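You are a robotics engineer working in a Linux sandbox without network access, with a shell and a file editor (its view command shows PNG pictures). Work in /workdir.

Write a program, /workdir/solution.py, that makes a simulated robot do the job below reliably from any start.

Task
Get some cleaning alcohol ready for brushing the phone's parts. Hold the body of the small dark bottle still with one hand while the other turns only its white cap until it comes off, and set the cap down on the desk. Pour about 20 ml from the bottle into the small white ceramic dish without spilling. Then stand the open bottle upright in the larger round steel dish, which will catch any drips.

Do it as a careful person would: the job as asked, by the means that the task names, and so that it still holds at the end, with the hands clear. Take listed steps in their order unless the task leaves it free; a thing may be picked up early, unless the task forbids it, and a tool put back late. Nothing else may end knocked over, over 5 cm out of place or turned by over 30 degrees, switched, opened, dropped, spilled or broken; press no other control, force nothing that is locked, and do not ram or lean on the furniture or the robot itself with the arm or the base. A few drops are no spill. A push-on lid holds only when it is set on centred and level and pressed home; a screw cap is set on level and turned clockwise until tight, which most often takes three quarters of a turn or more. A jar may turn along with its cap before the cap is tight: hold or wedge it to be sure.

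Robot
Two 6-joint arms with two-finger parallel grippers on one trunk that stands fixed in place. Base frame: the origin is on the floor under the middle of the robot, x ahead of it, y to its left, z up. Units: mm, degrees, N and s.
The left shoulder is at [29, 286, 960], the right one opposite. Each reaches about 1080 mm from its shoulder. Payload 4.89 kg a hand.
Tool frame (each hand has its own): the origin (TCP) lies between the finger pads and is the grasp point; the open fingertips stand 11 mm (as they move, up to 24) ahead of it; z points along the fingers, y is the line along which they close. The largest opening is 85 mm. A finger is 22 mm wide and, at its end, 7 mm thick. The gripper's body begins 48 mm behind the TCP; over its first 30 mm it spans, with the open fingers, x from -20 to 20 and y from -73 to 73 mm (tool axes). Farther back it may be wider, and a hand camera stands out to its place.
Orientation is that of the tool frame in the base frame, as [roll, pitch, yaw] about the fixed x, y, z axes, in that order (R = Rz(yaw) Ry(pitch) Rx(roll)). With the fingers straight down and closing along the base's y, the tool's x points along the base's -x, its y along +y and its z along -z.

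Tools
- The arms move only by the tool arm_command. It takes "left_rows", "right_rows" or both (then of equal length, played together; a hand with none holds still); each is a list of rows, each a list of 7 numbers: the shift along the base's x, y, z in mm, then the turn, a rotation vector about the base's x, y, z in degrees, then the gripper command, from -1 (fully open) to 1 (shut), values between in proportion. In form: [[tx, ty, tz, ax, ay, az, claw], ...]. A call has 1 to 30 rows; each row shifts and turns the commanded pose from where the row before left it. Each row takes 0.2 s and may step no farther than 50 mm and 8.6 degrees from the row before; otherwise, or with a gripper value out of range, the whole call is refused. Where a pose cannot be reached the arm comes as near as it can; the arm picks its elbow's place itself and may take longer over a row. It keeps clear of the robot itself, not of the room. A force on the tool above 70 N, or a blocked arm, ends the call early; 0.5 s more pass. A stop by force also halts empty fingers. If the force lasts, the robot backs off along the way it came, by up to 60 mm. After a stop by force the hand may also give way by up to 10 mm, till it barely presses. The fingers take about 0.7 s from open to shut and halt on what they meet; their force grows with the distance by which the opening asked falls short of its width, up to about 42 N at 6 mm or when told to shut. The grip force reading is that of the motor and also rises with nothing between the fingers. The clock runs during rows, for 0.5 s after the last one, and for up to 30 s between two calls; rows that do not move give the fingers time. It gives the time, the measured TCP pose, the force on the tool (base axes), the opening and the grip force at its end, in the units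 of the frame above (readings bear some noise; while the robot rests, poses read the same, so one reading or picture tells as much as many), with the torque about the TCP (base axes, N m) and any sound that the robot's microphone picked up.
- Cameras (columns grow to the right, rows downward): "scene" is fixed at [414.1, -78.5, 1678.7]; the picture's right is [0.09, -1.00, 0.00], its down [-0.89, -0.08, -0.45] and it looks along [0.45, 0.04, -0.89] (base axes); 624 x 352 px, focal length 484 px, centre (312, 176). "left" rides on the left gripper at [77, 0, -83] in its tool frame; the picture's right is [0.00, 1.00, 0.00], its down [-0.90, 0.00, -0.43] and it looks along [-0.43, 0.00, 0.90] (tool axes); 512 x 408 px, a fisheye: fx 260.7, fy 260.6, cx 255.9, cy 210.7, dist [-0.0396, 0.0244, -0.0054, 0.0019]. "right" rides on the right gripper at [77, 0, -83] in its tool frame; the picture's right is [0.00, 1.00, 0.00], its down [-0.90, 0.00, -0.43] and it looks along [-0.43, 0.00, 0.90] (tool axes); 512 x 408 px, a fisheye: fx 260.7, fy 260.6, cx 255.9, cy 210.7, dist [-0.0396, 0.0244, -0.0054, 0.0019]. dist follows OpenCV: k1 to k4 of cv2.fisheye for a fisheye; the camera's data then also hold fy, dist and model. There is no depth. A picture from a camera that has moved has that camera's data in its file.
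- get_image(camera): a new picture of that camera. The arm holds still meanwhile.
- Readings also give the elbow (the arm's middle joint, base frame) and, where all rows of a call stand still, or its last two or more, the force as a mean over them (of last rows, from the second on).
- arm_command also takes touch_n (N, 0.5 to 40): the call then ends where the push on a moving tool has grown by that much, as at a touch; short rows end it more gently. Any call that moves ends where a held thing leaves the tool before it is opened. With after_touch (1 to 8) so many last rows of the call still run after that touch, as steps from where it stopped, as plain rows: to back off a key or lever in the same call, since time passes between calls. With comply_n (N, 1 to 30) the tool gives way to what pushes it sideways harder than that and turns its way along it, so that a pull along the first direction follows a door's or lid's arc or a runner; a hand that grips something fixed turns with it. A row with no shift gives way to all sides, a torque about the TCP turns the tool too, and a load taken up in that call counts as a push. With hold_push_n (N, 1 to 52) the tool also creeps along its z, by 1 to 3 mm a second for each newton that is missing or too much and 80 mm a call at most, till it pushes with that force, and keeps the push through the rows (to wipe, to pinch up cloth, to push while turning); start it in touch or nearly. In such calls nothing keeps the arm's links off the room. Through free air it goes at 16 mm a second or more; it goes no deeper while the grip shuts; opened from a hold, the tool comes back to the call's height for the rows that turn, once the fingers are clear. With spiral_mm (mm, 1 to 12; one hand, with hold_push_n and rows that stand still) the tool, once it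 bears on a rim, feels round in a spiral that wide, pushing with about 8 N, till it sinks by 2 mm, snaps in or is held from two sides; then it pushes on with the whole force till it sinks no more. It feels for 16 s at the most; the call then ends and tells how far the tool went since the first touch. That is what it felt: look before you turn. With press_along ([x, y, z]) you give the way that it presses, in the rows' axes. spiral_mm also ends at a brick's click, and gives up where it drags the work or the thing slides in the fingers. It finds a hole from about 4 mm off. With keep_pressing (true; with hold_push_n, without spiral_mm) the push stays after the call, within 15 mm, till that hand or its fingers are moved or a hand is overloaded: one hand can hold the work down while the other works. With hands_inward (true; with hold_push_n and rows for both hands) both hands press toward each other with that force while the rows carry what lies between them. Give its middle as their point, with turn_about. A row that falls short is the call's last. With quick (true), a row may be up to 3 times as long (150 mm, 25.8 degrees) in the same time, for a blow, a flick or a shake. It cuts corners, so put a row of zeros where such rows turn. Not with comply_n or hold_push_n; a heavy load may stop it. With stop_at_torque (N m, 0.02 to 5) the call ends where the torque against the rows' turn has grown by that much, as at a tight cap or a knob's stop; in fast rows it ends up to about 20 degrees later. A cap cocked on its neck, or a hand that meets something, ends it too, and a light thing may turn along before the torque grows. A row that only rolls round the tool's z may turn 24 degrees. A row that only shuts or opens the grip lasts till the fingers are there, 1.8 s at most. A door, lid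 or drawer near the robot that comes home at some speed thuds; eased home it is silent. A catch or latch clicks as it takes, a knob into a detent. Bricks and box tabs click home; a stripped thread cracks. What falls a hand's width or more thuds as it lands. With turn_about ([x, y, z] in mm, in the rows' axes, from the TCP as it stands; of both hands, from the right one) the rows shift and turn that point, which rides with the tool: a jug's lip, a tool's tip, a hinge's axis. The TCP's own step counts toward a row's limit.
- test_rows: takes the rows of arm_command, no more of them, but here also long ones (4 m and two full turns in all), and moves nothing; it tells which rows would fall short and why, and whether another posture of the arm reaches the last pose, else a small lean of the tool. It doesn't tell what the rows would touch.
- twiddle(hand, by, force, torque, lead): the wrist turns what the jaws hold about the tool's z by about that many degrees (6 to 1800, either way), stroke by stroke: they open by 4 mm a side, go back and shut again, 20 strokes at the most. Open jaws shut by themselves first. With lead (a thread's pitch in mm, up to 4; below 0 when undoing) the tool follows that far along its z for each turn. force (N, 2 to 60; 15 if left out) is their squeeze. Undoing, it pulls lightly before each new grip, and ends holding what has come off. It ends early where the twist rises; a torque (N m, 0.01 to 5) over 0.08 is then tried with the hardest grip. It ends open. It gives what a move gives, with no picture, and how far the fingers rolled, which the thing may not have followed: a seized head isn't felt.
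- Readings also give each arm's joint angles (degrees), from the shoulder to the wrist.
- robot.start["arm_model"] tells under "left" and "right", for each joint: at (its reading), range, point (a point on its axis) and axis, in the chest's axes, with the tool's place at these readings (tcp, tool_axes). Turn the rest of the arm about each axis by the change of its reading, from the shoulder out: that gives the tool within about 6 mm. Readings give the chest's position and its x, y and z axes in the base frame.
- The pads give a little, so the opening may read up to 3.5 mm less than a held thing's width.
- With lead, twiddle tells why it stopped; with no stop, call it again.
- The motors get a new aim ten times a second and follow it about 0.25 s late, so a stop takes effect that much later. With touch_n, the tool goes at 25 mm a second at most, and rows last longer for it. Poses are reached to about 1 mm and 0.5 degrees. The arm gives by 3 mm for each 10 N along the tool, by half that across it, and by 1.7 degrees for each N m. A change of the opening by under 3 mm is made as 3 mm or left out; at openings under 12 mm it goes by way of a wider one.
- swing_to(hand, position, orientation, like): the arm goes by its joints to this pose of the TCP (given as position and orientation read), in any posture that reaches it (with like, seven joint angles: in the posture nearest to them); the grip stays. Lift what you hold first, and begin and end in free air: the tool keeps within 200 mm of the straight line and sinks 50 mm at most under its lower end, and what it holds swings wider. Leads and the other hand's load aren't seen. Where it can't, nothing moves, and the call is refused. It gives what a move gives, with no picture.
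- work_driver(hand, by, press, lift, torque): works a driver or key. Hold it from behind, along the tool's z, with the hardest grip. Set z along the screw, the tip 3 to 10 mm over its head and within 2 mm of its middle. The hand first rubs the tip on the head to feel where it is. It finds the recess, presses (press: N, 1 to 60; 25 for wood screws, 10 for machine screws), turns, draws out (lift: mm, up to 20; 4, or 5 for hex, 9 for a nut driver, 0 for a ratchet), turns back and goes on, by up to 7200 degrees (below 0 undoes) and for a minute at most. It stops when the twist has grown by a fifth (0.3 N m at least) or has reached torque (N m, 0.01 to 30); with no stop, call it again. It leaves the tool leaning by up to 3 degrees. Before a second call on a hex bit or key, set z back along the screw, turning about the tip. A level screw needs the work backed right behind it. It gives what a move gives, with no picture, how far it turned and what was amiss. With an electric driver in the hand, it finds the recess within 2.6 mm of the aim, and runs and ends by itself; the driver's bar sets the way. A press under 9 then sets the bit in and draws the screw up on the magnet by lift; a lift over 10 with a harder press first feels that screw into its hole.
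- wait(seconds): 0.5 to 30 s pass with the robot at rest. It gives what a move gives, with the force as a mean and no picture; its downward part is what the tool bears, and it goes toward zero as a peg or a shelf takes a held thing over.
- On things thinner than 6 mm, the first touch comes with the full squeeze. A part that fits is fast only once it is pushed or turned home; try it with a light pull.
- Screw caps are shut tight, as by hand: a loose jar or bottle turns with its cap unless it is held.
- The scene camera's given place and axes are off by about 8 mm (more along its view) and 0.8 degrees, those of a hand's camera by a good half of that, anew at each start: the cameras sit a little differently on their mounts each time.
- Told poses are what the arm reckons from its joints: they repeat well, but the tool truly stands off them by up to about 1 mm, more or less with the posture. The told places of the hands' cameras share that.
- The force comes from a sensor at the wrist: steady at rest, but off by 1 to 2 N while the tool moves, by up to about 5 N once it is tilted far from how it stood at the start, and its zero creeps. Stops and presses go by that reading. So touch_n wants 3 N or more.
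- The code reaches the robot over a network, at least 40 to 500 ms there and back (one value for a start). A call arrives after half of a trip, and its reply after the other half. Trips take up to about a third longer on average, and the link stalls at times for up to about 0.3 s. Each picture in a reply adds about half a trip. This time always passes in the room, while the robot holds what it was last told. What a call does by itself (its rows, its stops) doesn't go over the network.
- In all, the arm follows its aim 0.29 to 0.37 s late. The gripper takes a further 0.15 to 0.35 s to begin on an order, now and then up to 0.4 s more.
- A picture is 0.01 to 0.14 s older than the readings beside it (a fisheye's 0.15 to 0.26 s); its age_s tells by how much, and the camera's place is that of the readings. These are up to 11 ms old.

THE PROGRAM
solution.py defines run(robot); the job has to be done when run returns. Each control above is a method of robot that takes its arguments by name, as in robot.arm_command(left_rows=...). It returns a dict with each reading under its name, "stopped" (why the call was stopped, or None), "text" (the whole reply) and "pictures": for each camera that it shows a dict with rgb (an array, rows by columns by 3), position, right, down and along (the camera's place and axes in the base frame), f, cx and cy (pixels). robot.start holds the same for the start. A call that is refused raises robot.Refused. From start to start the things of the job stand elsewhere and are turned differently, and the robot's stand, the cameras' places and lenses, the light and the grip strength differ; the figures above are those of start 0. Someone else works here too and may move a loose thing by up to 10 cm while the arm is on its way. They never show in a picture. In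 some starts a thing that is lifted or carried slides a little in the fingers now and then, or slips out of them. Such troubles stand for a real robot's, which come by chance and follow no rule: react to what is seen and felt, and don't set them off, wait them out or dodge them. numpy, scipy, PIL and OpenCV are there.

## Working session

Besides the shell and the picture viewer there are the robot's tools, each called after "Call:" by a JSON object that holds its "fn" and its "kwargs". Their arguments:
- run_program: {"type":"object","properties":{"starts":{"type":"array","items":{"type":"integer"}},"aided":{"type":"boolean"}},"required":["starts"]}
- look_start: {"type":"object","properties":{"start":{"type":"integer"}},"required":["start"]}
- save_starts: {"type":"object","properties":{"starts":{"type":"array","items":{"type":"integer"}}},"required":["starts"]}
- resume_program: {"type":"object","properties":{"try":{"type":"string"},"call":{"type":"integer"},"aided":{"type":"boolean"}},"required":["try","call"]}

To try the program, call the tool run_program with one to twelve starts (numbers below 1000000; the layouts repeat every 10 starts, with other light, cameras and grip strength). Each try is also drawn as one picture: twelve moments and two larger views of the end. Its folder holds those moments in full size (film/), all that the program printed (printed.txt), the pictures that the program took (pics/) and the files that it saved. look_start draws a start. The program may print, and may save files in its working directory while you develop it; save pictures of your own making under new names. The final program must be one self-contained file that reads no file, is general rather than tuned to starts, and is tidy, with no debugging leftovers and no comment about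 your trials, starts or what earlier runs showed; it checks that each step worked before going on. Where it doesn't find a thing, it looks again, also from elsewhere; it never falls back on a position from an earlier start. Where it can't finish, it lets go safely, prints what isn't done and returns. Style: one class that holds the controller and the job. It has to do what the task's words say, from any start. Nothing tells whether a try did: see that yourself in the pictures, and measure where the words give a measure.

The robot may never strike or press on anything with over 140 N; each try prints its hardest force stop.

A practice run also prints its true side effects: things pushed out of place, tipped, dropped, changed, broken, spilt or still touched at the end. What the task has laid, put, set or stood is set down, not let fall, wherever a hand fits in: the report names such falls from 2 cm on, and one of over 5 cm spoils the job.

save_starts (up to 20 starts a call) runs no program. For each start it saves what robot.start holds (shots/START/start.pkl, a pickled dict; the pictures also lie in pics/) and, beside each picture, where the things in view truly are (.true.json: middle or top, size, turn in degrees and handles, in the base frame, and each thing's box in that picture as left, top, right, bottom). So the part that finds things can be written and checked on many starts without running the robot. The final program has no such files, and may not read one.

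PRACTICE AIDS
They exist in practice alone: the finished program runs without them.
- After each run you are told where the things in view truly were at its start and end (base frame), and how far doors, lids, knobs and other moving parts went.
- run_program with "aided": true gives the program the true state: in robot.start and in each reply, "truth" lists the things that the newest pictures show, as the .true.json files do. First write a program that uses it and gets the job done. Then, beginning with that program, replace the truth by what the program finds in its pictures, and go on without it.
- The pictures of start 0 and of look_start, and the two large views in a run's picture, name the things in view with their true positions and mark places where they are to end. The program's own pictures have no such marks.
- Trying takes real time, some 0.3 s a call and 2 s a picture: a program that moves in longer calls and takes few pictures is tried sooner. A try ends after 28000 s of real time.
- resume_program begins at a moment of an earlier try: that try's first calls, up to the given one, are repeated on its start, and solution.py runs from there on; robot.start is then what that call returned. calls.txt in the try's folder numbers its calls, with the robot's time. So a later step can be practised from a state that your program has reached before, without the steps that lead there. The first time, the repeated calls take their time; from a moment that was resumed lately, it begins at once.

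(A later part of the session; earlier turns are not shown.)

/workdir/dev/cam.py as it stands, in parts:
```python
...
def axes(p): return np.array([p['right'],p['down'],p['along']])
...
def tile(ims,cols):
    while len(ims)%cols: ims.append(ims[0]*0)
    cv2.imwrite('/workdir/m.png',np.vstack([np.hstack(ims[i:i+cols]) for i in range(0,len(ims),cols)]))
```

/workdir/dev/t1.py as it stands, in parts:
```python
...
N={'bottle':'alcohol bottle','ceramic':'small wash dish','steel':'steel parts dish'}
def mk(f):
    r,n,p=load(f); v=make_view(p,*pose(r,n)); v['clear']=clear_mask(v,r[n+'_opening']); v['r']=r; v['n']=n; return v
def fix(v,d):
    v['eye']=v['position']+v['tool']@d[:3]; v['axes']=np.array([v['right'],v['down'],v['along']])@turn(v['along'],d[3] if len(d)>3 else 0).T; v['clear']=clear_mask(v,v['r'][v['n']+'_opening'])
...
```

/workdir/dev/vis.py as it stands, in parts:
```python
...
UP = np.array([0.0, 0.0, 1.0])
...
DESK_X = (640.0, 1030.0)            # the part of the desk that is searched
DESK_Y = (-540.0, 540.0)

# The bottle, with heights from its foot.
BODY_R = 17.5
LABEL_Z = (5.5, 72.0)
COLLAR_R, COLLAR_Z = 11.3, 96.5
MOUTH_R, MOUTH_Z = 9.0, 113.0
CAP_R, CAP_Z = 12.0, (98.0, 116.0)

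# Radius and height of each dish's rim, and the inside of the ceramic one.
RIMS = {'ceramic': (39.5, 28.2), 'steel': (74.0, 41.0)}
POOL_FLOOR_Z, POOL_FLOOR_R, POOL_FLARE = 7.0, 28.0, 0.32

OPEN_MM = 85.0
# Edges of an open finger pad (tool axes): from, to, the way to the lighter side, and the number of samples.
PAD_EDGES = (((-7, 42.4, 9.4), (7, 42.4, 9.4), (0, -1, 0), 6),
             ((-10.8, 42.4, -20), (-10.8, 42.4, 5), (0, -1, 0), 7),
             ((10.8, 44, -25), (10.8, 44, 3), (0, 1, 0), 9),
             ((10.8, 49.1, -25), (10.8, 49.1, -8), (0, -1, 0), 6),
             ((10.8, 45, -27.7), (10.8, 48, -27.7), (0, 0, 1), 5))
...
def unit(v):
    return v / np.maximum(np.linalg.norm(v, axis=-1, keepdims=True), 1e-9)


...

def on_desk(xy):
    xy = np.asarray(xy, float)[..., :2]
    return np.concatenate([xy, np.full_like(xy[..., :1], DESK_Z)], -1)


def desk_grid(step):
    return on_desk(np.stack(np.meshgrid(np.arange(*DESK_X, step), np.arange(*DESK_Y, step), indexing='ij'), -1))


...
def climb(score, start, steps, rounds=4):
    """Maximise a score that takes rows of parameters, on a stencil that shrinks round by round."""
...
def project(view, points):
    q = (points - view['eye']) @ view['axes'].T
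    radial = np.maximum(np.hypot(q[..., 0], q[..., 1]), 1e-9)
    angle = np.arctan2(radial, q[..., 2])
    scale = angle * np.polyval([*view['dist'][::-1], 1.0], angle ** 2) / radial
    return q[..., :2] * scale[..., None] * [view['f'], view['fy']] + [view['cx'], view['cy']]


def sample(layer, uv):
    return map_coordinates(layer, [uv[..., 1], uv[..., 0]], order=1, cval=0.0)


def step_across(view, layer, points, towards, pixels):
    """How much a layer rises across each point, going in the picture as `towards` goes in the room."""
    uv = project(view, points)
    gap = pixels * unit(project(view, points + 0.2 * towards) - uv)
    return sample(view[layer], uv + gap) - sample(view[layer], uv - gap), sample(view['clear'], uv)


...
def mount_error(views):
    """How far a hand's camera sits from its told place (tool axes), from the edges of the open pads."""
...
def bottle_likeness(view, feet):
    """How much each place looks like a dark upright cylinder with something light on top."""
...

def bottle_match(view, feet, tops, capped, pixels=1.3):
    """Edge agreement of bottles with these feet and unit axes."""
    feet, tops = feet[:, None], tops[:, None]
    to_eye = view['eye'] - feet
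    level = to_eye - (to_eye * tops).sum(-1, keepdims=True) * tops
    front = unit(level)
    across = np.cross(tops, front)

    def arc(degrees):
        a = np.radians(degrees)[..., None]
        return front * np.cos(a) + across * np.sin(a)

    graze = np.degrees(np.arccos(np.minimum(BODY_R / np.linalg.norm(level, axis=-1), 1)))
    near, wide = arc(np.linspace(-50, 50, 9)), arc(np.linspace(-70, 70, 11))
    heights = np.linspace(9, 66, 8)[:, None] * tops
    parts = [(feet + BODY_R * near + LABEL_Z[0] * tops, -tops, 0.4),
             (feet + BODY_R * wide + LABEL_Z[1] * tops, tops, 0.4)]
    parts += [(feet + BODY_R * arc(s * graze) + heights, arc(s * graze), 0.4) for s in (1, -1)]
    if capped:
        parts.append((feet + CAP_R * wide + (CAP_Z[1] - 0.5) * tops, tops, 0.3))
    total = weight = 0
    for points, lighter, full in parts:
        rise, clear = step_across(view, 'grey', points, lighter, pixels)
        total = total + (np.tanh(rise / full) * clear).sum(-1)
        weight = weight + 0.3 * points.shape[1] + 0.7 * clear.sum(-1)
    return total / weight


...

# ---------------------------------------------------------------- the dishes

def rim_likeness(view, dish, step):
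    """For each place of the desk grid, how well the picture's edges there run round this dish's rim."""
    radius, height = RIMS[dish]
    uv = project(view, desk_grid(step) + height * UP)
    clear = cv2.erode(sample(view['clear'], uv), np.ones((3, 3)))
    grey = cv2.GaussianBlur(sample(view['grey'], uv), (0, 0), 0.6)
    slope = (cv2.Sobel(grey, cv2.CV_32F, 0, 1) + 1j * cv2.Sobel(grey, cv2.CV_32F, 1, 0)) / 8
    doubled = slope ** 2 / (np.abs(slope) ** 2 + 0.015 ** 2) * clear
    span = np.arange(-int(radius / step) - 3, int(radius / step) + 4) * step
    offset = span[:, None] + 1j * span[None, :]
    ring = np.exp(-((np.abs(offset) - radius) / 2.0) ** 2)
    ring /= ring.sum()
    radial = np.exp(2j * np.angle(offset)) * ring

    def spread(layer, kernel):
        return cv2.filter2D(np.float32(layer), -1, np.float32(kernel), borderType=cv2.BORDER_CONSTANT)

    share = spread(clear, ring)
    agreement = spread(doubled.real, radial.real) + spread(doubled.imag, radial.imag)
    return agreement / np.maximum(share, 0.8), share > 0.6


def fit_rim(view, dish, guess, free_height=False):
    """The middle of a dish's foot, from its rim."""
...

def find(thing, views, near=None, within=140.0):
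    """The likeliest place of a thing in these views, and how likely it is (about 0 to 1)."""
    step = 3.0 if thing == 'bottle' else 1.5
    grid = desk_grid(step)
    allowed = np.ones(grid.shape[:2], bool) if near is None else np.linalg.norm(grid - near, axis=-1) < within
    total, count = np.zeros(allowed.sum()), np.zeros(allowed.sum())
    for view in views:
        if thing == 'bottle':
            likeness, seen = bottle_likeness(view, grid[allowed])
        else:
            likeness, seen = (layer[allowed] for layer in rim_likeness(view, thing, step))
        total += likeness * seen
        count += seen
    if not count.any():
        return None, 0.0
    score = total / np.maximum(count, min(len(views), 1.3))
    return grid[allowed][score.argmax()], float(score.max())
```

```bash
cd /workdir/dev; python3 - <<'E'
s=open('vis.py').read()
s=s.replace("BODY_R = 17.5\nLABEL_Z = (5.5, 72.0)","BODY_R = 17.8\nLABEL_Z = (4.8, 69.5)").replace("CAP_R, CAP_Z = 12.0, (98.0, 116.0)","CAP_R, CAP_Z = 12.0, (97.5, 115.7)")
a=s.index('def bottle_match'); b=s.index('# ---------------------------------------------------------------- the dishes')
s=s[:a]+'''def bottle_match(view, feet, tops, capped, pixels):
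    """Edge agreement of bottles with these feet and unit axes."""
    feet, tops = feet[:, None], tops[:, None]
    to_eye = view['eye'] - feet
    level = to_eye - (to_eye * tops).sum(-1, keepdims=True) * tops
    front = unit(level)
    across = np.cross(tops, front)

    def arc(degrees):
        a = np.radians(degrees)[..., None]
        return front * np.cos(a) + across * np.sin(a)

    def flanks(radius, heights):
        graze = np.degrees(np.arccos(np.minimum(radius / np.linalg.norm(level, axis=-1), 1)))
        return [(radius * arc(s * graze) + heights[:, None] * tops, arc(s * graze)) for s in (1, -1)]

    near, wide = arc(np.linspace(-50, 50, 9)), arc(np.linspace(-65, 65, 13))
    signed = [(BODY_R * near + LABEL_Z[0] * tops, -tops), (BODY_R * wide + LABEL_Z[1] * tops, tops),
              *flanks(BODY_R, np.linspace(9, 63, 7))]
    unsigned = []
    if capped:
        signed.append((CAP_R * wide + CAP_Z[1] * tops, tops))
        unsigned = [(-CAP_R * near + CAP_Z[1] * tops, tops), *flanks(CAP_R, np.linspace(100, 113, 5))]
    else:
        signed += [(COLLAR_R[1] * wide + COLLAR_Z[0] * tops, tops), (COLLAR_R[0] * near + COLLAR_Z[1] * tops, near)]
    total = weight = 0
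    for i, (points, lighter) in enumerate(signed + unsigned):
        rise, clear = step_across(view, 'grey', feet + points, lighter, pixels)
        total = total + (np.tanh((rise if i < len(signed) else np.abs(rise)) / 0.3) * clear).sum(-1)
        weight = weight + 0.3 * points.shape[1] + 0.7 * clear.sum(-1)
    return total / weight


def fit_standing_bottle(view, guess, capped):
    def score(places, pixels=1.3):
        return bottle_match(view, on_desk(places), np.tile(UP, (len(places), 1)), capped, pixels)

    rough, _ = climb(lambda places: score(places, 2.5), guess[:2], [2, 2], 2)
    place, quality = climb(score, rough, [1, 1])
    return on_desk(place), quality


def held_pose(holds):
    """A held bottle's foot and axis in tool axes, from its shift (x, y, z) and its lean about the tool's y."""
    lean = np.radians(holds[..., 3])
    tops = np.stack([np.cos(lean), np.zeros_like(lean), -np.sin(lean)], -1)
    return holds[..., :3] - GRIP_Z * tops, tops


def fit_held_bottle(view, hold, capped):
    """How the bottle sits in the fingers now, given how it sat before."""
    def score(holds, pixels=1.3):
        feet, tops = held_pose(holds)
        match = bottle_match(view, view['tcp'] + feet @ view['tool'].T, tops @ view['tool'].T, capped, pixels)
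        return match - 0.002 * np.abs(holds - hold).sum(-1)

    rough = np.array(list(itertools.product(np.arange(-27, 12, 1.5), hold[1:2], np.arange(-15, 15.1, 1.5),
                                            hold[3] + np.arange(-21, 22, 3.0))))
    starts = hold, rough[score(rough, 2.5).argmax()]
    return max((climb(score, start, [0.7, 0.4, 0.7, 1.0], 3) for start in starts), key=lambda fit: fit[1])


'''+s[b:]
s=s.replace("COLLAR_R, COLLAR_Z = 11.3, 96.5","COLLAR_R, COLLAR_Z = (9.2, 11.8), (95.0, 97.0)")
s=s.replace("OPEN_MM = 85.0\n","OPEN_MM = 85.0\nGRIP_Z, GRIP_PITCH = 58.0, 10.0     # where the fingers take the bottle, and how far they point down\n")
open('vis.py','w').write(s)
E
cat > t7.py <<'E'
from t1 import *
for s in range(20,30):
    if s==27: continue
    V=[mk(f) for f in sorted(glob.glob(f'../runs/006_start{s}/p0[2-9]_right*'))]
    d=mount_error(V[:4])[0]; hold=np.array([0,0,0,10.]); o=''
    for v in V[4:]:
        fix(v,d); T=v['r']['alltruth']['alcohol bottle']; t=time.time()
        hold,q=fit_held_bottle(v,hold,True); f,top=held_pose(hold); c=v['tcp']+v['tool']@(f+56.5*top)
        o+=f"{hold} {q:.2f} e{c-T['centre']} {np.degrees(np.arccos((v['tool']@top)[2])):.1f}/{T['tilt']} | "
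    print(s,o,round(time.time()-t,1))
E
python3 t7.py
```

```text
20 [-2.6 -0.2  0.9 10.2] 0.67 e[-0.2  0.6  0.2] 0.1/0 | [-2.4 -0.1  0.7 10.5] 0.64 e[-0.3  0.3 -0.7] 0.2/0 | [-2.6  0.   0.8 10.5] 0.64 e[0.1 0.4 0.4] 0.8/0 | [-3.   0.2  0.8 10.5] 0.64 e[-0.5  0.6 -0.5] 0.3/0 |  0.2
21 [-2.1 -0.3 -0.5 10.2] 0.65 e[-0.5  0.2  0.9] 0.1/0 | [-2.  -0.8 -0.6 10.2] 0.66 e[-1.   0.1 -0.1] 0.5/0 | [-2.4 -0.4 -0.6 10.2] 0.70 e[-0.9  0.4  0.6] 0.4/0 | [-2.5 -0.3 -0.7 10. ] 0.69 e[-0.7  0.6 -0. ] 0.3/0 |  0.2
22 [-2.3  0.4  0.7 10. ] 0.61 e[ 0.2 -0.3 -0.9] 0.0/0 | [-2.5 -0.1  0.3  9.8] 0.63 e[-0.   0.5 -0.7] 0.3/0 | [-2.3 -0.1  0.7  9.8] 0.63 e[-0.5  0.5 -0.7] 0.6/0 | [-2.3  0.   0.5  9.8] 0.63 e[-0.1 -0.2 -0.5] 0.2/0 |  0.2
23 [-1.8  0.   1.4 10.2] 0.71 e[ 1.1  0.4 -0.7] 0.3/0 | [-13.5   0.1   2.8  10.8] 0.61 e[ 0.9 -0.  -0.7] 0.8/1 | [-13.5   0.3   3.   10.8] 0.63 e[ 1.2 -0.4 -0.6] 0.8/1 | [-13.5   0.3   2.7  11. ] 0.63 e[ 1.2 -0.3 -0.9] 1.0/1 |  0.2
24 [-1.9  0.1  0.2 11. ] 0.60 e[-0.  -0.6 -0.4] 0.7/0 | [-1.9 -0.1  0.2 11. ] 0.61 e[ 0.4 -0.6 -0.2] 1.2/0 | [-1.6 -0.1 -0.  11. ] 0.61 e[-0.5 -0.3  0.5] 0.7/0 | [-2.2 -0.1  0.  10.2] 0.61 e[-0.4 -0.6 -0.5] 0.4/0 |  0.2
25 [-0.2 -0.4  1.2 11.8] 0.65 e[1.  0.8 1. ] 1.8/0 | [-0.3  0.   1.7 11.8] 0.75 e[0.7 0.9 1.6] 1.7/0 | [-0.3  0.1  1.7 11.5] 0.74 e[0.9 0.9 1.1] 1.4/0 | [-0.3 -0.2  1.7 11.5] 0.74 e[1.3 1.2 1.2] 1.4/0 |  0.2
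26 [-1.4  1.1 -0.5  9.8] 0.58 e[-0.4 -0.9  0. ] 0.2/0 | [ 0.2  1.2 -0.5 11.2] 0.63 e[-0.3 -1.4  1.3] 1.2/0 | [-0.3  1.2 -0.9 11.2] 0.62 e[-0.2 -1.6  1.2] 1.2/0 | [-0.6  1.3 -1.9 11.2] 0.62 e[-0.4 -1.2  2. ] 1.7/0 |  0.2
28 [-1.9  0.   0.9 10. ] 0.63 e[ 0.7 -0.7 -0.6] 0.4/0 | [-1.7 -0.4  0.7 10.2] 0.51 e[ 0.6 -0.2  0.7] 0.2/1 | [-1.7 -0.5  1.  10.2] 0.54 e[ 0.9 -0.7  0.3] 0.2/0 | [-1.3 -0.3  0.5 10.2] 0.54 e[ 1.5 -0.7  0. ] 0.7/0 |  0.2
29 [-3.1 -1.   1.4 10.8] 0.57 e[ 0.1  1.4 -0.7] 0.8/0 | [-3.  -1.   1.2 11. ] 0.63 e[-0.1  0.7 -0.1] 1.0/0 | [-2.8 -0.7  1.2 11. ] 0.64 e[0.6 0.5 0.1] 1.1/1 | [-2.6 -0.7  1.  11. ] 0.64 e[-0.3  0.7  0.2] 1.1/1 |  0.2
```

```bash
cd /workdir/dev
cat > t8.py <<'E'
from t1 import *
ims=[]
for s in range(20,30):
    if s==27: continue
    V=[mk(f) for f in sorted(glob.glob(f'../runs/006_start{s}/p0[2-7]_right*'))]
    d=mount_error(V[:4])[0]; hold=np.array([0,0,0,10.]); v=V[-1]; fix(v,d)
    hold,q=fit_held_bottle(v,hold,True); f,top=held_pose(hold); f=v['tcp']+v['tool']@f; top=v['tool']@top
    to=f-v['eye']; far=unit(to-(to@top)*top); ac=np.cross(top,far); a=np.radians(np.linspace(-75,75,150))[:,None]; z=np.arange(75,0,-.25)
    P=f+16.3*(far*np.cos(a)-ac*np.sin(a))+z[:,None,None]*top; uv=project(v,P).astype(np.float32)
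    im=cv2.remap(v['rgb'][:,:,::-1],uv[...,0],uv[...,1],cv2.INTER_CUBIC); im=np.clip((im/255.)**.7*400-60,0,255).astype(np.uint8)
    t=np.clip(128+1000*(sample(v['tint'],uv)-np.median(sample(v['tint'],uv))),0,255).astype(np.uint8)
    im=np.vstack([im,cv2.cvtColor(t,cv2.COLOR_GRAY2BGR)])
    for zz in range(10,75,10): cv2.putText(im,str(zz),(0,(75-zz)*4+3),0,.3,(0,0,255),1)
    ims.append(im)
tile(ims,9)
E
python3 t8.py
```

```text
(no output)
```

View /workdir/m.png

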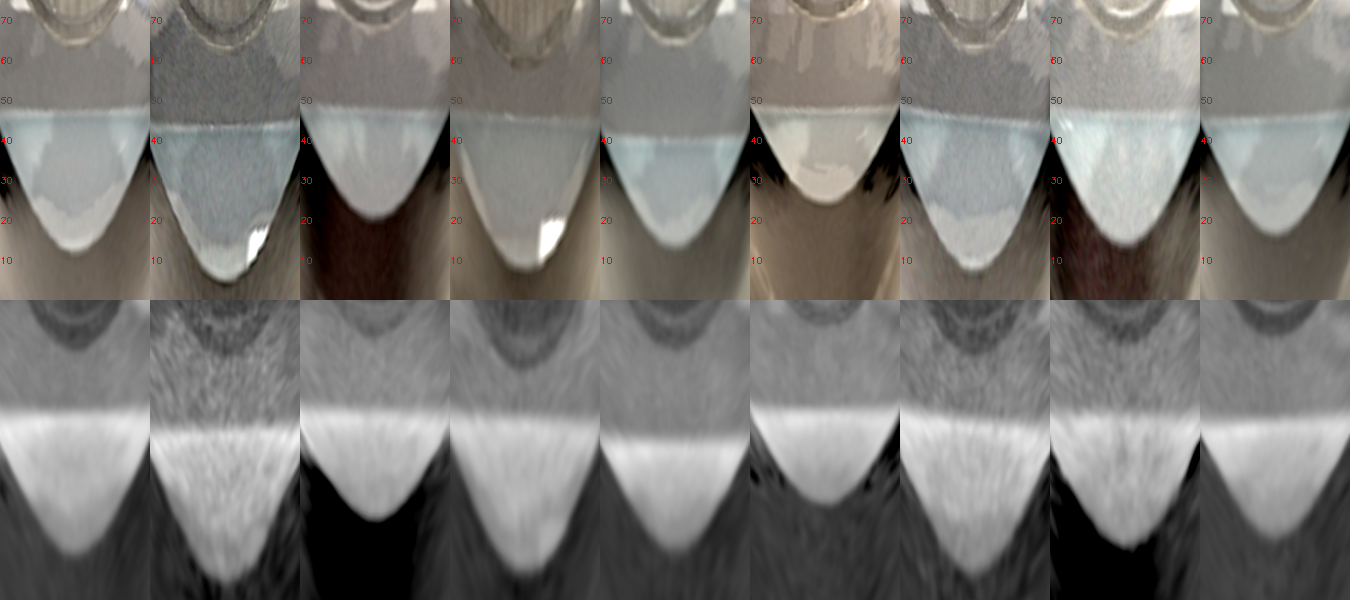

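```bash
cd /workdir/dev; python3 - <<'E'
s=open('vis.py').read()
a=s.index('def find(')
s=s[:a]+'''def locate(thing, views, capped, near=None):
    """The likeliest place of a thing in these views, and how well it matches there (0 to 1)."""
    step = 3.0 if thing == 'bottle' else 1.5
    grid = desk_grid(step)
    allowed = np.ones(grid.shape[:2], bool) if near is None else span(grid, near) < NUDGE_MM
    grid = grid[allowed]
    maps = [bottle_likeness(view, grid) if thing == 'bottle' else [m[allowed] for m in rim_likeness(view, thing, step)]
            for view in views]
    likeness, seen = (np.array(layers) for layers in zip(*maps))
    score = (likeness * seen).sum(0) / np.maximum(seen.sum(0), min(len(views), 1.3))
    best = None, 0.0
    for _ in range(5):
        if not len(grid) or score.max() < 0.15:
            break
        peak = score.argmax()
        guess = grid[peak]
        witnesses = sorted(itertools.compress(views, seen[:, peak]), key=lambda view: span(view['eye'], guess))
        fits = [fit_standing_bottle(view, guess, capped) if thing == 'bottle' else fit_rim(view, thing, guess)
                for view in witnesses]
        quality = (np.mean([q for _, q in fits]) + score[peak]) / 2
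        if quality > best[1]:
            best = fits[0][0], quality
        score[span(grid, guess) < 10] = 0
    return best


# ---------------------------------------------------------------- the desk

def free_room(views, places):
    """For each place of the desk grid, how far it is from the desk's edge and from anything but bare cloth."""
    grid = desk_grid(MAP_STEP)
    middle = np.mean(list(places.values()), 0)
    bare, rows = np.zeros(grid.shape[:2], bool), []
    for view in views:
        uv = project(view, grid)
        seen = (sample(view['clear'], uv) > 0.9) & (span(grid, view['eye']) < 560)
        grey, tint = sample(view['grey'], uv), sample(view['tint'], uv)
        cloth = seen & (np.abs(grid[..., 0] - middle[0] - 20) < 40)
        if cloth.sum() > 500:
            bare |= seen & (grey > np.percentile(grey[cloth], 65) - 0.4) & (tint < np.median(tint[cloth]) + 0.1)
            rows.append(np.ma.array(grey[3:] - grey[:-3], mask=~(seen[3:] & seen[:-3])))
    rise = np.ma.median(np.ma.hstack(rows), axis=1).filled(0)
    xs = grid[2:-1, 0, 0]
    front = min(place[0] for place in places.values())
    drops = xs[(rise > 0.06) & (xs < front)]
    edge = drops.max() if len(drops) else front - BODY_R
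    for thing, place in places.items():
        bare |= span(grid, place) < SIZES[thing][0] + 25
    bare &= grid[..., 0] > edge
    return cv2.distanceTransform(np.pad(bare, 1).astype(np.uint8), cv2.DIST_L2, 5)[1:-1, 1:-1] * MAP_STEP
'''
s=s.replace('''def on_desk(xy):''','''def span(a, b):
    """Distance as seen from above."""
    return np.linalg.norm(a[..., :2] - b[..., :2], axis=-1)


def on_desk(xy):''')
s=s.replace("    span = np.arange(-int(radius / step) - 3, int(radius / step) + 4) * step\n    offset = span[:, None] + 1j * span[None, :]","    ticks = np.arange(-int(radius / step) - 3, int(radius / step) + 4) * step\n    offset = ticks[:, None] + 1j * ticks[None, :]")
s=s.replace("""# Radius and height of each dish's rim, and the inside of the ceramic one.
RIMS = {'ceramic': (39.5, 28.2), 'steel': (74.0, 41.0)}
POOL_FLOOR_Z, POOL_FLOOR_R, POOL_FLARE = 7.0, 28.0, 0.32
""","""# Radius and height of the things as they stand on the desk.
SIZES = {'bottle': (BODY_R, CAP_Z[1]), 'cap': (CAP_R, 18.0), 'ceramic': (39.5, 28.2), 'steel': (74.0, 41.0)}
""").replace("RIMS[","SIZES[")
s=s.replace("DESK_Y = (-540.0, 540.0)\n","DESK_Y = (-540.0, 540.0)\nMAP_STEP = 2.0\nNUDGE_MM = 130.0                    # how far a thing is looked for round its last place\n")
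s=s.replace("share > 0.6","share > 0.45")
open('vis.py','w').write(s)
E
cat > t9.py <<'E'
from t1 import *
ims=[]
for s in range(20,30):
    V=[mk(f) for f in sorted(glob.glob(f'../runs/006_start{s}/p0[2-5]_right*'))]
    T={k:on_desk(V[1]['r']['alltruth'][n]['centre']) for k,n in N.items()}
    d=mount_error(V[:2])[0]
    for v in V: fix(v,d)
    P={}
    for k in N:
        t=time.time(); p,q=locate(k,V[:2],True); P[k]=p; o=f'{s} {k:8s}{(p-T[k])[:2]} {q:.2f} {time.time()-t:.1f}s|'
        for v in V:
            p1,q1=locate(k,[v],True,T[k])
            o+=' - |' if p1 is None else f' {np.round((p1-T[k])[:2]).astype(int)} {q1:.2f}|'
        print(o)
    room=free_room(V[:2],P)[::-1,::-1]; g=desk_grid(2.)[::-1,::-1]; uv=project(V[1],g).astype(np.float32); im=cv2.remap(V[1]['rgb'][:,:,::-1],uv[...,0],uv[...,1],1)
    im[room>30,2]//=2; im[(room>0)&(room<=30),0]//=2; ims.append(im)
tile(ims,2)
E
python3 t9.py
```

```text
20 bottle  [1.6 1. ] 0.79 0.4s| [-2  0] 0.82| [2 1] 0.80| [1 2] 0.79| [0 1] 0.75|
20 ceramic [-0.9  0.1] 0.65 0.2s| [-1  0] 0.67| [1 1] 0.66| [131  37] 0.35| [125  50] 0.31|
20 steel   [1.4 1.9] 0.66 0.2s| [-4 -3] 0.71| [1 2] 0.65| [-2 -1] 0.66| [-4 -1] 0.61|
21 bottle  [1.5 2.5] 0.86 0.4s| [-2  0] 0.88| [2 2] 0.85| [-1  0] 0.79| [0 1] 0.77|
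21 ceramic [-3.8  0.9] 0.50 0.2s| [-4  1] 0.53| [2 4] 0.58| [-1  1] 0.49| [103  60] 0.21|
21 steel   [-5.8  4.4] 0.65 0.1s| [-2 -3] 0.54| [-6  4] 0.74| [-6 -6] 0.51| [120 -51] 0.23|
22 bottle  [-0.4  2.1] 0.67 0.4s| [0 1] 0.78| [0 2] 0.58| [0 0] 0.79| [-1  0] 0.71|
22 ceramic [-2.  -0.2] 0.66 0.2s| [115  61] 0.72| [-2  4] 0.65| [-4  2] 0.72| [-4  2] 0.62|
22 steel   [-0.2  4. ] 0.67 0.2s| [1 4] 0.68| [0 4] 0.67| [2 6] 0.60| [0 3] 0.48|
23 bottle  [1.6 3. ] 0.80 0.5s| [4 5] 0.80| [2 3] 0.83| [2 2] 0.80| [0 1] 0.73|
23 ceramic [0.5 4.6] 0.56 0.2s| [0 5] 0.54| [0 7] 0.59| [1 4] 0.67| [0 3] 0.57|
23 steel   [1.  3.2] 0.66 0.2s| [4 7] 0.61| [1 3] 0.73| [4 4] 0.51| [0 5] 0.54|
24 bottle  [-1.  -0.4] 0.74 0.4s| [-1 -1] 0.79| [-1  0] 0.71| [-2 -2] 0.74| [-1  0] 0.71|
24 ceramic [103.2 268.2] 0.62 0.2s| [-4  1] 0.51| [-4  3] 0.41| [-5  4] 0.46| [87 58] 0.24|
24 steel   [-2.  -0.5] 0.73 0.2s| [-1 -1] 0.71| [-2  0] 0.74| [-1 -3] 0.68| [-2 -1] 0.60|
25 bottle  [6.  4.1] 0.76 0.4s| [6 6] 0.77| [6 4] 0.77| [5 2] 0.79| [2 2] 0.82|
25 ceramic [4.  0.9] 0.57 0.2s| [4 1] 0.65| [6 2] 0.49| [114  14] 0.47| - |
25 steel   [5.2 3.5] 0.60 0.2s| [5 6] 0.63| [5 4] 0.58| [0 5] 0.51| [2 4] 0.48|
26 bottle  [-2.2  1.8] 0.73 0.5s| [2 6] 0.75| [-2  2] 0.73| [-1  1] 0.79| [0 0] 0.72|
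26 ceramic [-2.8  3.5] 0.58 0.2s| [-3  4] 0.59| [-5  6] 0.58| [66 65] 0.45| [101  11] 0.45|
26 steel   [0.2 6.1] 0.61 0.2s| [ 6 13] 0.67| [-1  1] 0.65| [1 6] 0.59| [2 8] 0.45|
27 bottle  [-3.5 -2.1] 0.82 0.5s| [ -9 -12] 0.84| [-4 -2] 0.81|
27 ceramic [-4.4 -1.2] 0.56 0.2s| [-4 -1] 0.58| [-1  0] 0.57|
27 steel   [-3.6 -3.4] 0.55 0.1s| [-32 -66] 0.50| [-4 -3] 0.69|
28 bottle  [-2.   1.9] 0.78 0.4s| [ 0 -1] 0.83| [-2  2] 0.75| [-1  0] 0.79| [ 0 -1] 0.72|
28 ceramic [-4.9  3.8] 0.65 0.2s| [-3 -2] 0.62| [-5  4] 0.72| [-1  2] 0.44| [52 35] 0.31|
28 steel   [-2.8  3.2] 0.55 0.2s| [-2 -4] 0.50| [-3  3] 0.65| [-2  0] 0.68| [-2 -2] 0.67|
29 bottle  [3.5 2.6] 0.80 0.4s| [2 3] 0.83| [4 3] 0.77| [2 1] 0.80| [1 1] 0.83|
29 ceramic [1. 1.] 0.74 0.2s| [1 1] 0.74| [3 2] 0.76| [134 -46] 0.36| - |
29 steel   [1.4 5.6] 0.59 0.2s| [-2  4] 0.54| [1 6] 0.67| [0 2] 0.60| [0 1] 0.54|
```

View /workdir/m.png

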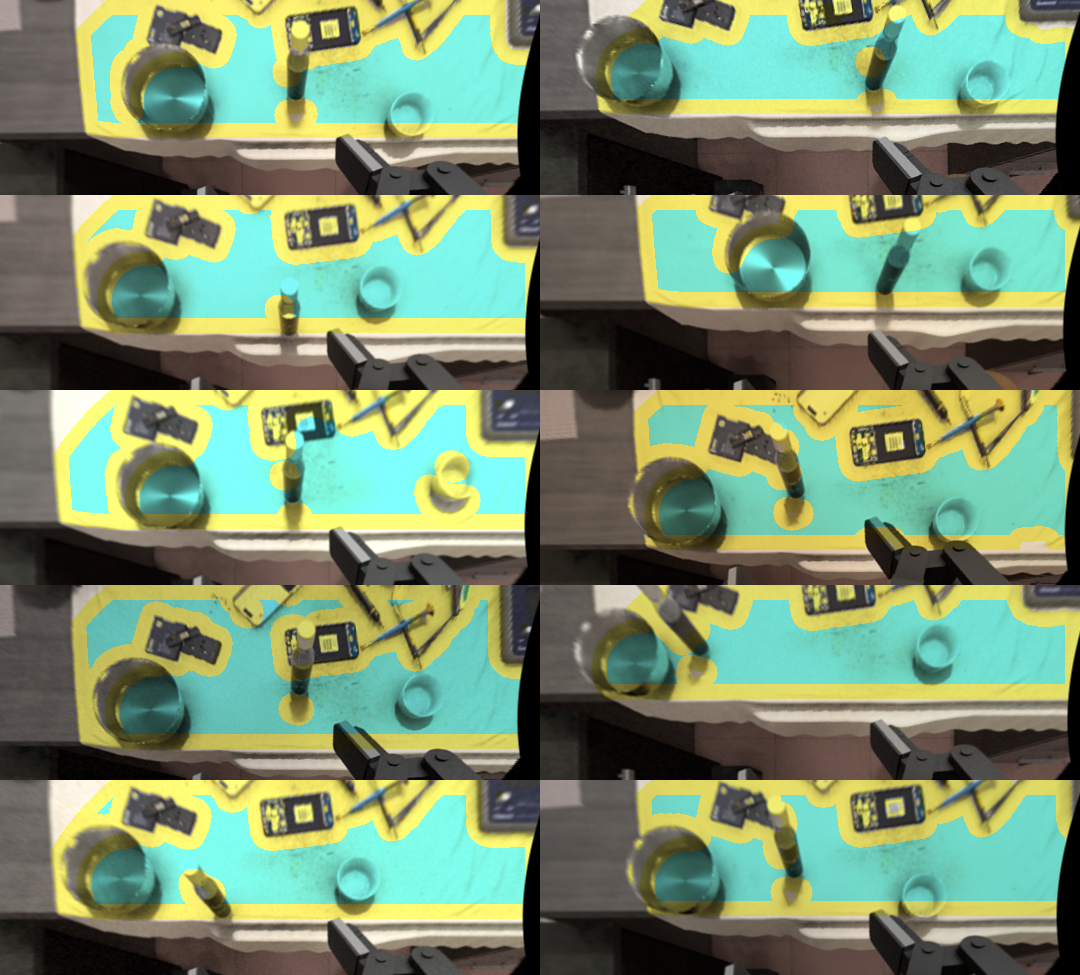

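```bash
cd /workdir/dev; python3 - <<'E'
s=open('vis.py').read()
s=s.replace('''    return agreement / np.maximum(share, 0.8), share > 0.45
''','''    likeness = agreement / np.maximum(share, 0.8)
    if dish == 'ceramic':       # there is nothing dark in it
        disc = np.abs(offset) < radius - 3
        dark = clear * (grey < np.percentile(grey[clear > 0.5], 90) - 0.75)
        likeness -= 2 * spread(dark, disc / disc.sum())
    return likeness, share > 0.45
''').replace("65) - 0.4)","65) - 0.55)")
open('vis.py','w').write(s)
E
python3 t9.py | grep ceramic
```

```text
20 ceramic [-0.9  0.1] 0.65 0.2s| [-1  0] 0.67| [1 1] 0.66| [130  36] 0.30| [111  45] 0.31|
21 ceramic [-3.8  0.9] 0.50 0.2s| [-4  1] 0.53| [2 4] 0.58| [-1  1] 0.49| [135  19] 0.19|
22 ceramic [-2.  -0.2] 0.66 0.2s| [-2  0] 0.72| [-2  4] 0.65| [-4  2] 0.72| [-4  2] 0.62|
23 ceramic [0.5 4.6] 0.56 0.2s| [0 5] 0.54| [0 7] 0.59| [1 4] 0.67| [0 3] 0.57|
24 ceramic [-3.8  1.1] 0.46 0.2s| [-4  1] 0.51| [-4  3] 0.41| [-5  4] 0.46| [87 58] 0.24|
25 ceramic [4.  0.9] 0.57 0.2s| [4 1] 0.65| [6 2] 0.49| [113  13] 0.44| - |
26 ceramic [-2.8  3.5] 0.58 0.2s| [-3  4] 0.59| [-5  6] 0.58| [66 65] 0.40| [60 80] 0.39|
27 ceramic [-4.4 -1.2] 0.56 0.2s| [-4 -1] 0.58| [-1  0] 0.57|
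28 ceramic [-4.9  3.8] 0.65 0.2s| [-3 -2] 0.62| [-5  4] 0.72| [-1  2] 0.44| [52 35] 0.31|
29 ceramic [1. 1.] 0.74 0.2s| [1 1] 0.74| [3 2] 0.76| [132 -44] 0.33| - |
```

```bash
cd /workdir/dev; python3 - <<'E'
s=open('vis.py').read()
s=s.replace("quality = (np.mean([q for _, q in fits]) + score[peak]) / 2","quality = min(np.mean([q for _, q in fits]), score[peak])")
open('vis.py','w').write(s)
E
python3 t9.py | grep -v bottle | sort -k2,2 -s
```

```text
20 ceramic [-0.9  0.1] 0.64 0.2s| [-1  0] 0.66| [1 1] 0.63| [130  36] 0.22| [111  45] 0.29|
21 ceramic [-3.8  0.9] 0.47 0.2s| [-4  1] 0.44| [2 4] 0.50| [-1  1] 0.41| [129  34] 0.17|
22 ceramic [-2.  -0.2] 0.60 0.2s| [-2  0] 0.65| [-2  4] 0.64| [-4  2] 0.70| [-4  2] 0.59|
23 ceramic [0.5 4.6] 0.51 0.2s| [0 5] 0.46| [0 7] 0.56| [1 4] 0.64| [0 3] 0.51|
24 ceramic [-3.8  1.1] 0.36 0.2s| [-4  1] 0.40| [-4  3] 0.32| [-5  4] 0.41| [49 87] 0.23|
25 ceramic [4.  0.9] 0.56 0.2s| [4 1] 0.61| [6 2] 0.43| [113  13] 0.30| - |
26 ceramic [-2.8  3.5] 0.56 0.2s| [-3  4] 0.55| [-5  6] 0.57| [50 56] 0.33| [48 74] 0.32|
27 ceramic [-4.4 -1.2] 0.53 0.2s| [-4 -1] 0.54| [-1  0] 0.51|
28 ceramic [-4.9  3.8] 0.58 0.2s| [-3 -2] 0.58| [-5  4] 0.68| [-1  2] 0.44| [52 35] 0.28|
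29 ceramic [1. 1.] 0.65 0.2s| [1 1] 0.64| [3 2] 0.70| [122 -59] 0.25| - |
20 steel   [1.4 1.9] 0.61 0.2s| [-4 -3] 0.66| [1 2] 0.65| [-2 -1] 0.64| [-4 -1] 0.53|
21 steel   [-5.8  4.4] 0.52 0.2s| [-2 -3] 0.43| [-6  4] 0.70| [-6 -6] 0.37| [120 -51] 0.18|
22 steel   [-0.2  4. ] 0.60 0.2s| [1 4] 0.57| [0 4] 0.64| [2 6] 0.53| [0 3] 0.39|
23 steel   [1.  3.2] 0.63 0.1s| [4 7] 0.56| [1 3] 0.72| [4 4] 0.44| [0 5] 0.50|
24 steel   [-2.  -0.5] 0.72 0.2s| [-1 -1] 0.69| [-2  0] 0.72| [-1 -3] 0.65| [-2 -1] 0.55|
25 steel   [5.2 3.5] 0.52 0.2s| [5 6] 0.50| [5 4] 0.56| [0 5] 0.46| [2 4] 0.39|
26 steel   [0.2 6.1] 0.50 0.2s| [ 6 13] 0.57| [-1  1] 0.62| [1 6] 0.53| [2 8] 0.38|
27 steel   [-3.6 -3.4] 0.45 0.2s| [ -7 -11] 0.38| [-4 -3] 0.66|
28 steel   [-2.8  3.2] 0.48 0.2s| [-2 -4] 0.41| [-3  3] 0.64| [-2  0] 0.65| [-2 -2] 0.64|
29 steel   [1.4 5.6] 0.51 0.2s| [-2  4] 0.40| [1 6] 0.65| [0 2] 0.57| [0 1] 0.47|
```

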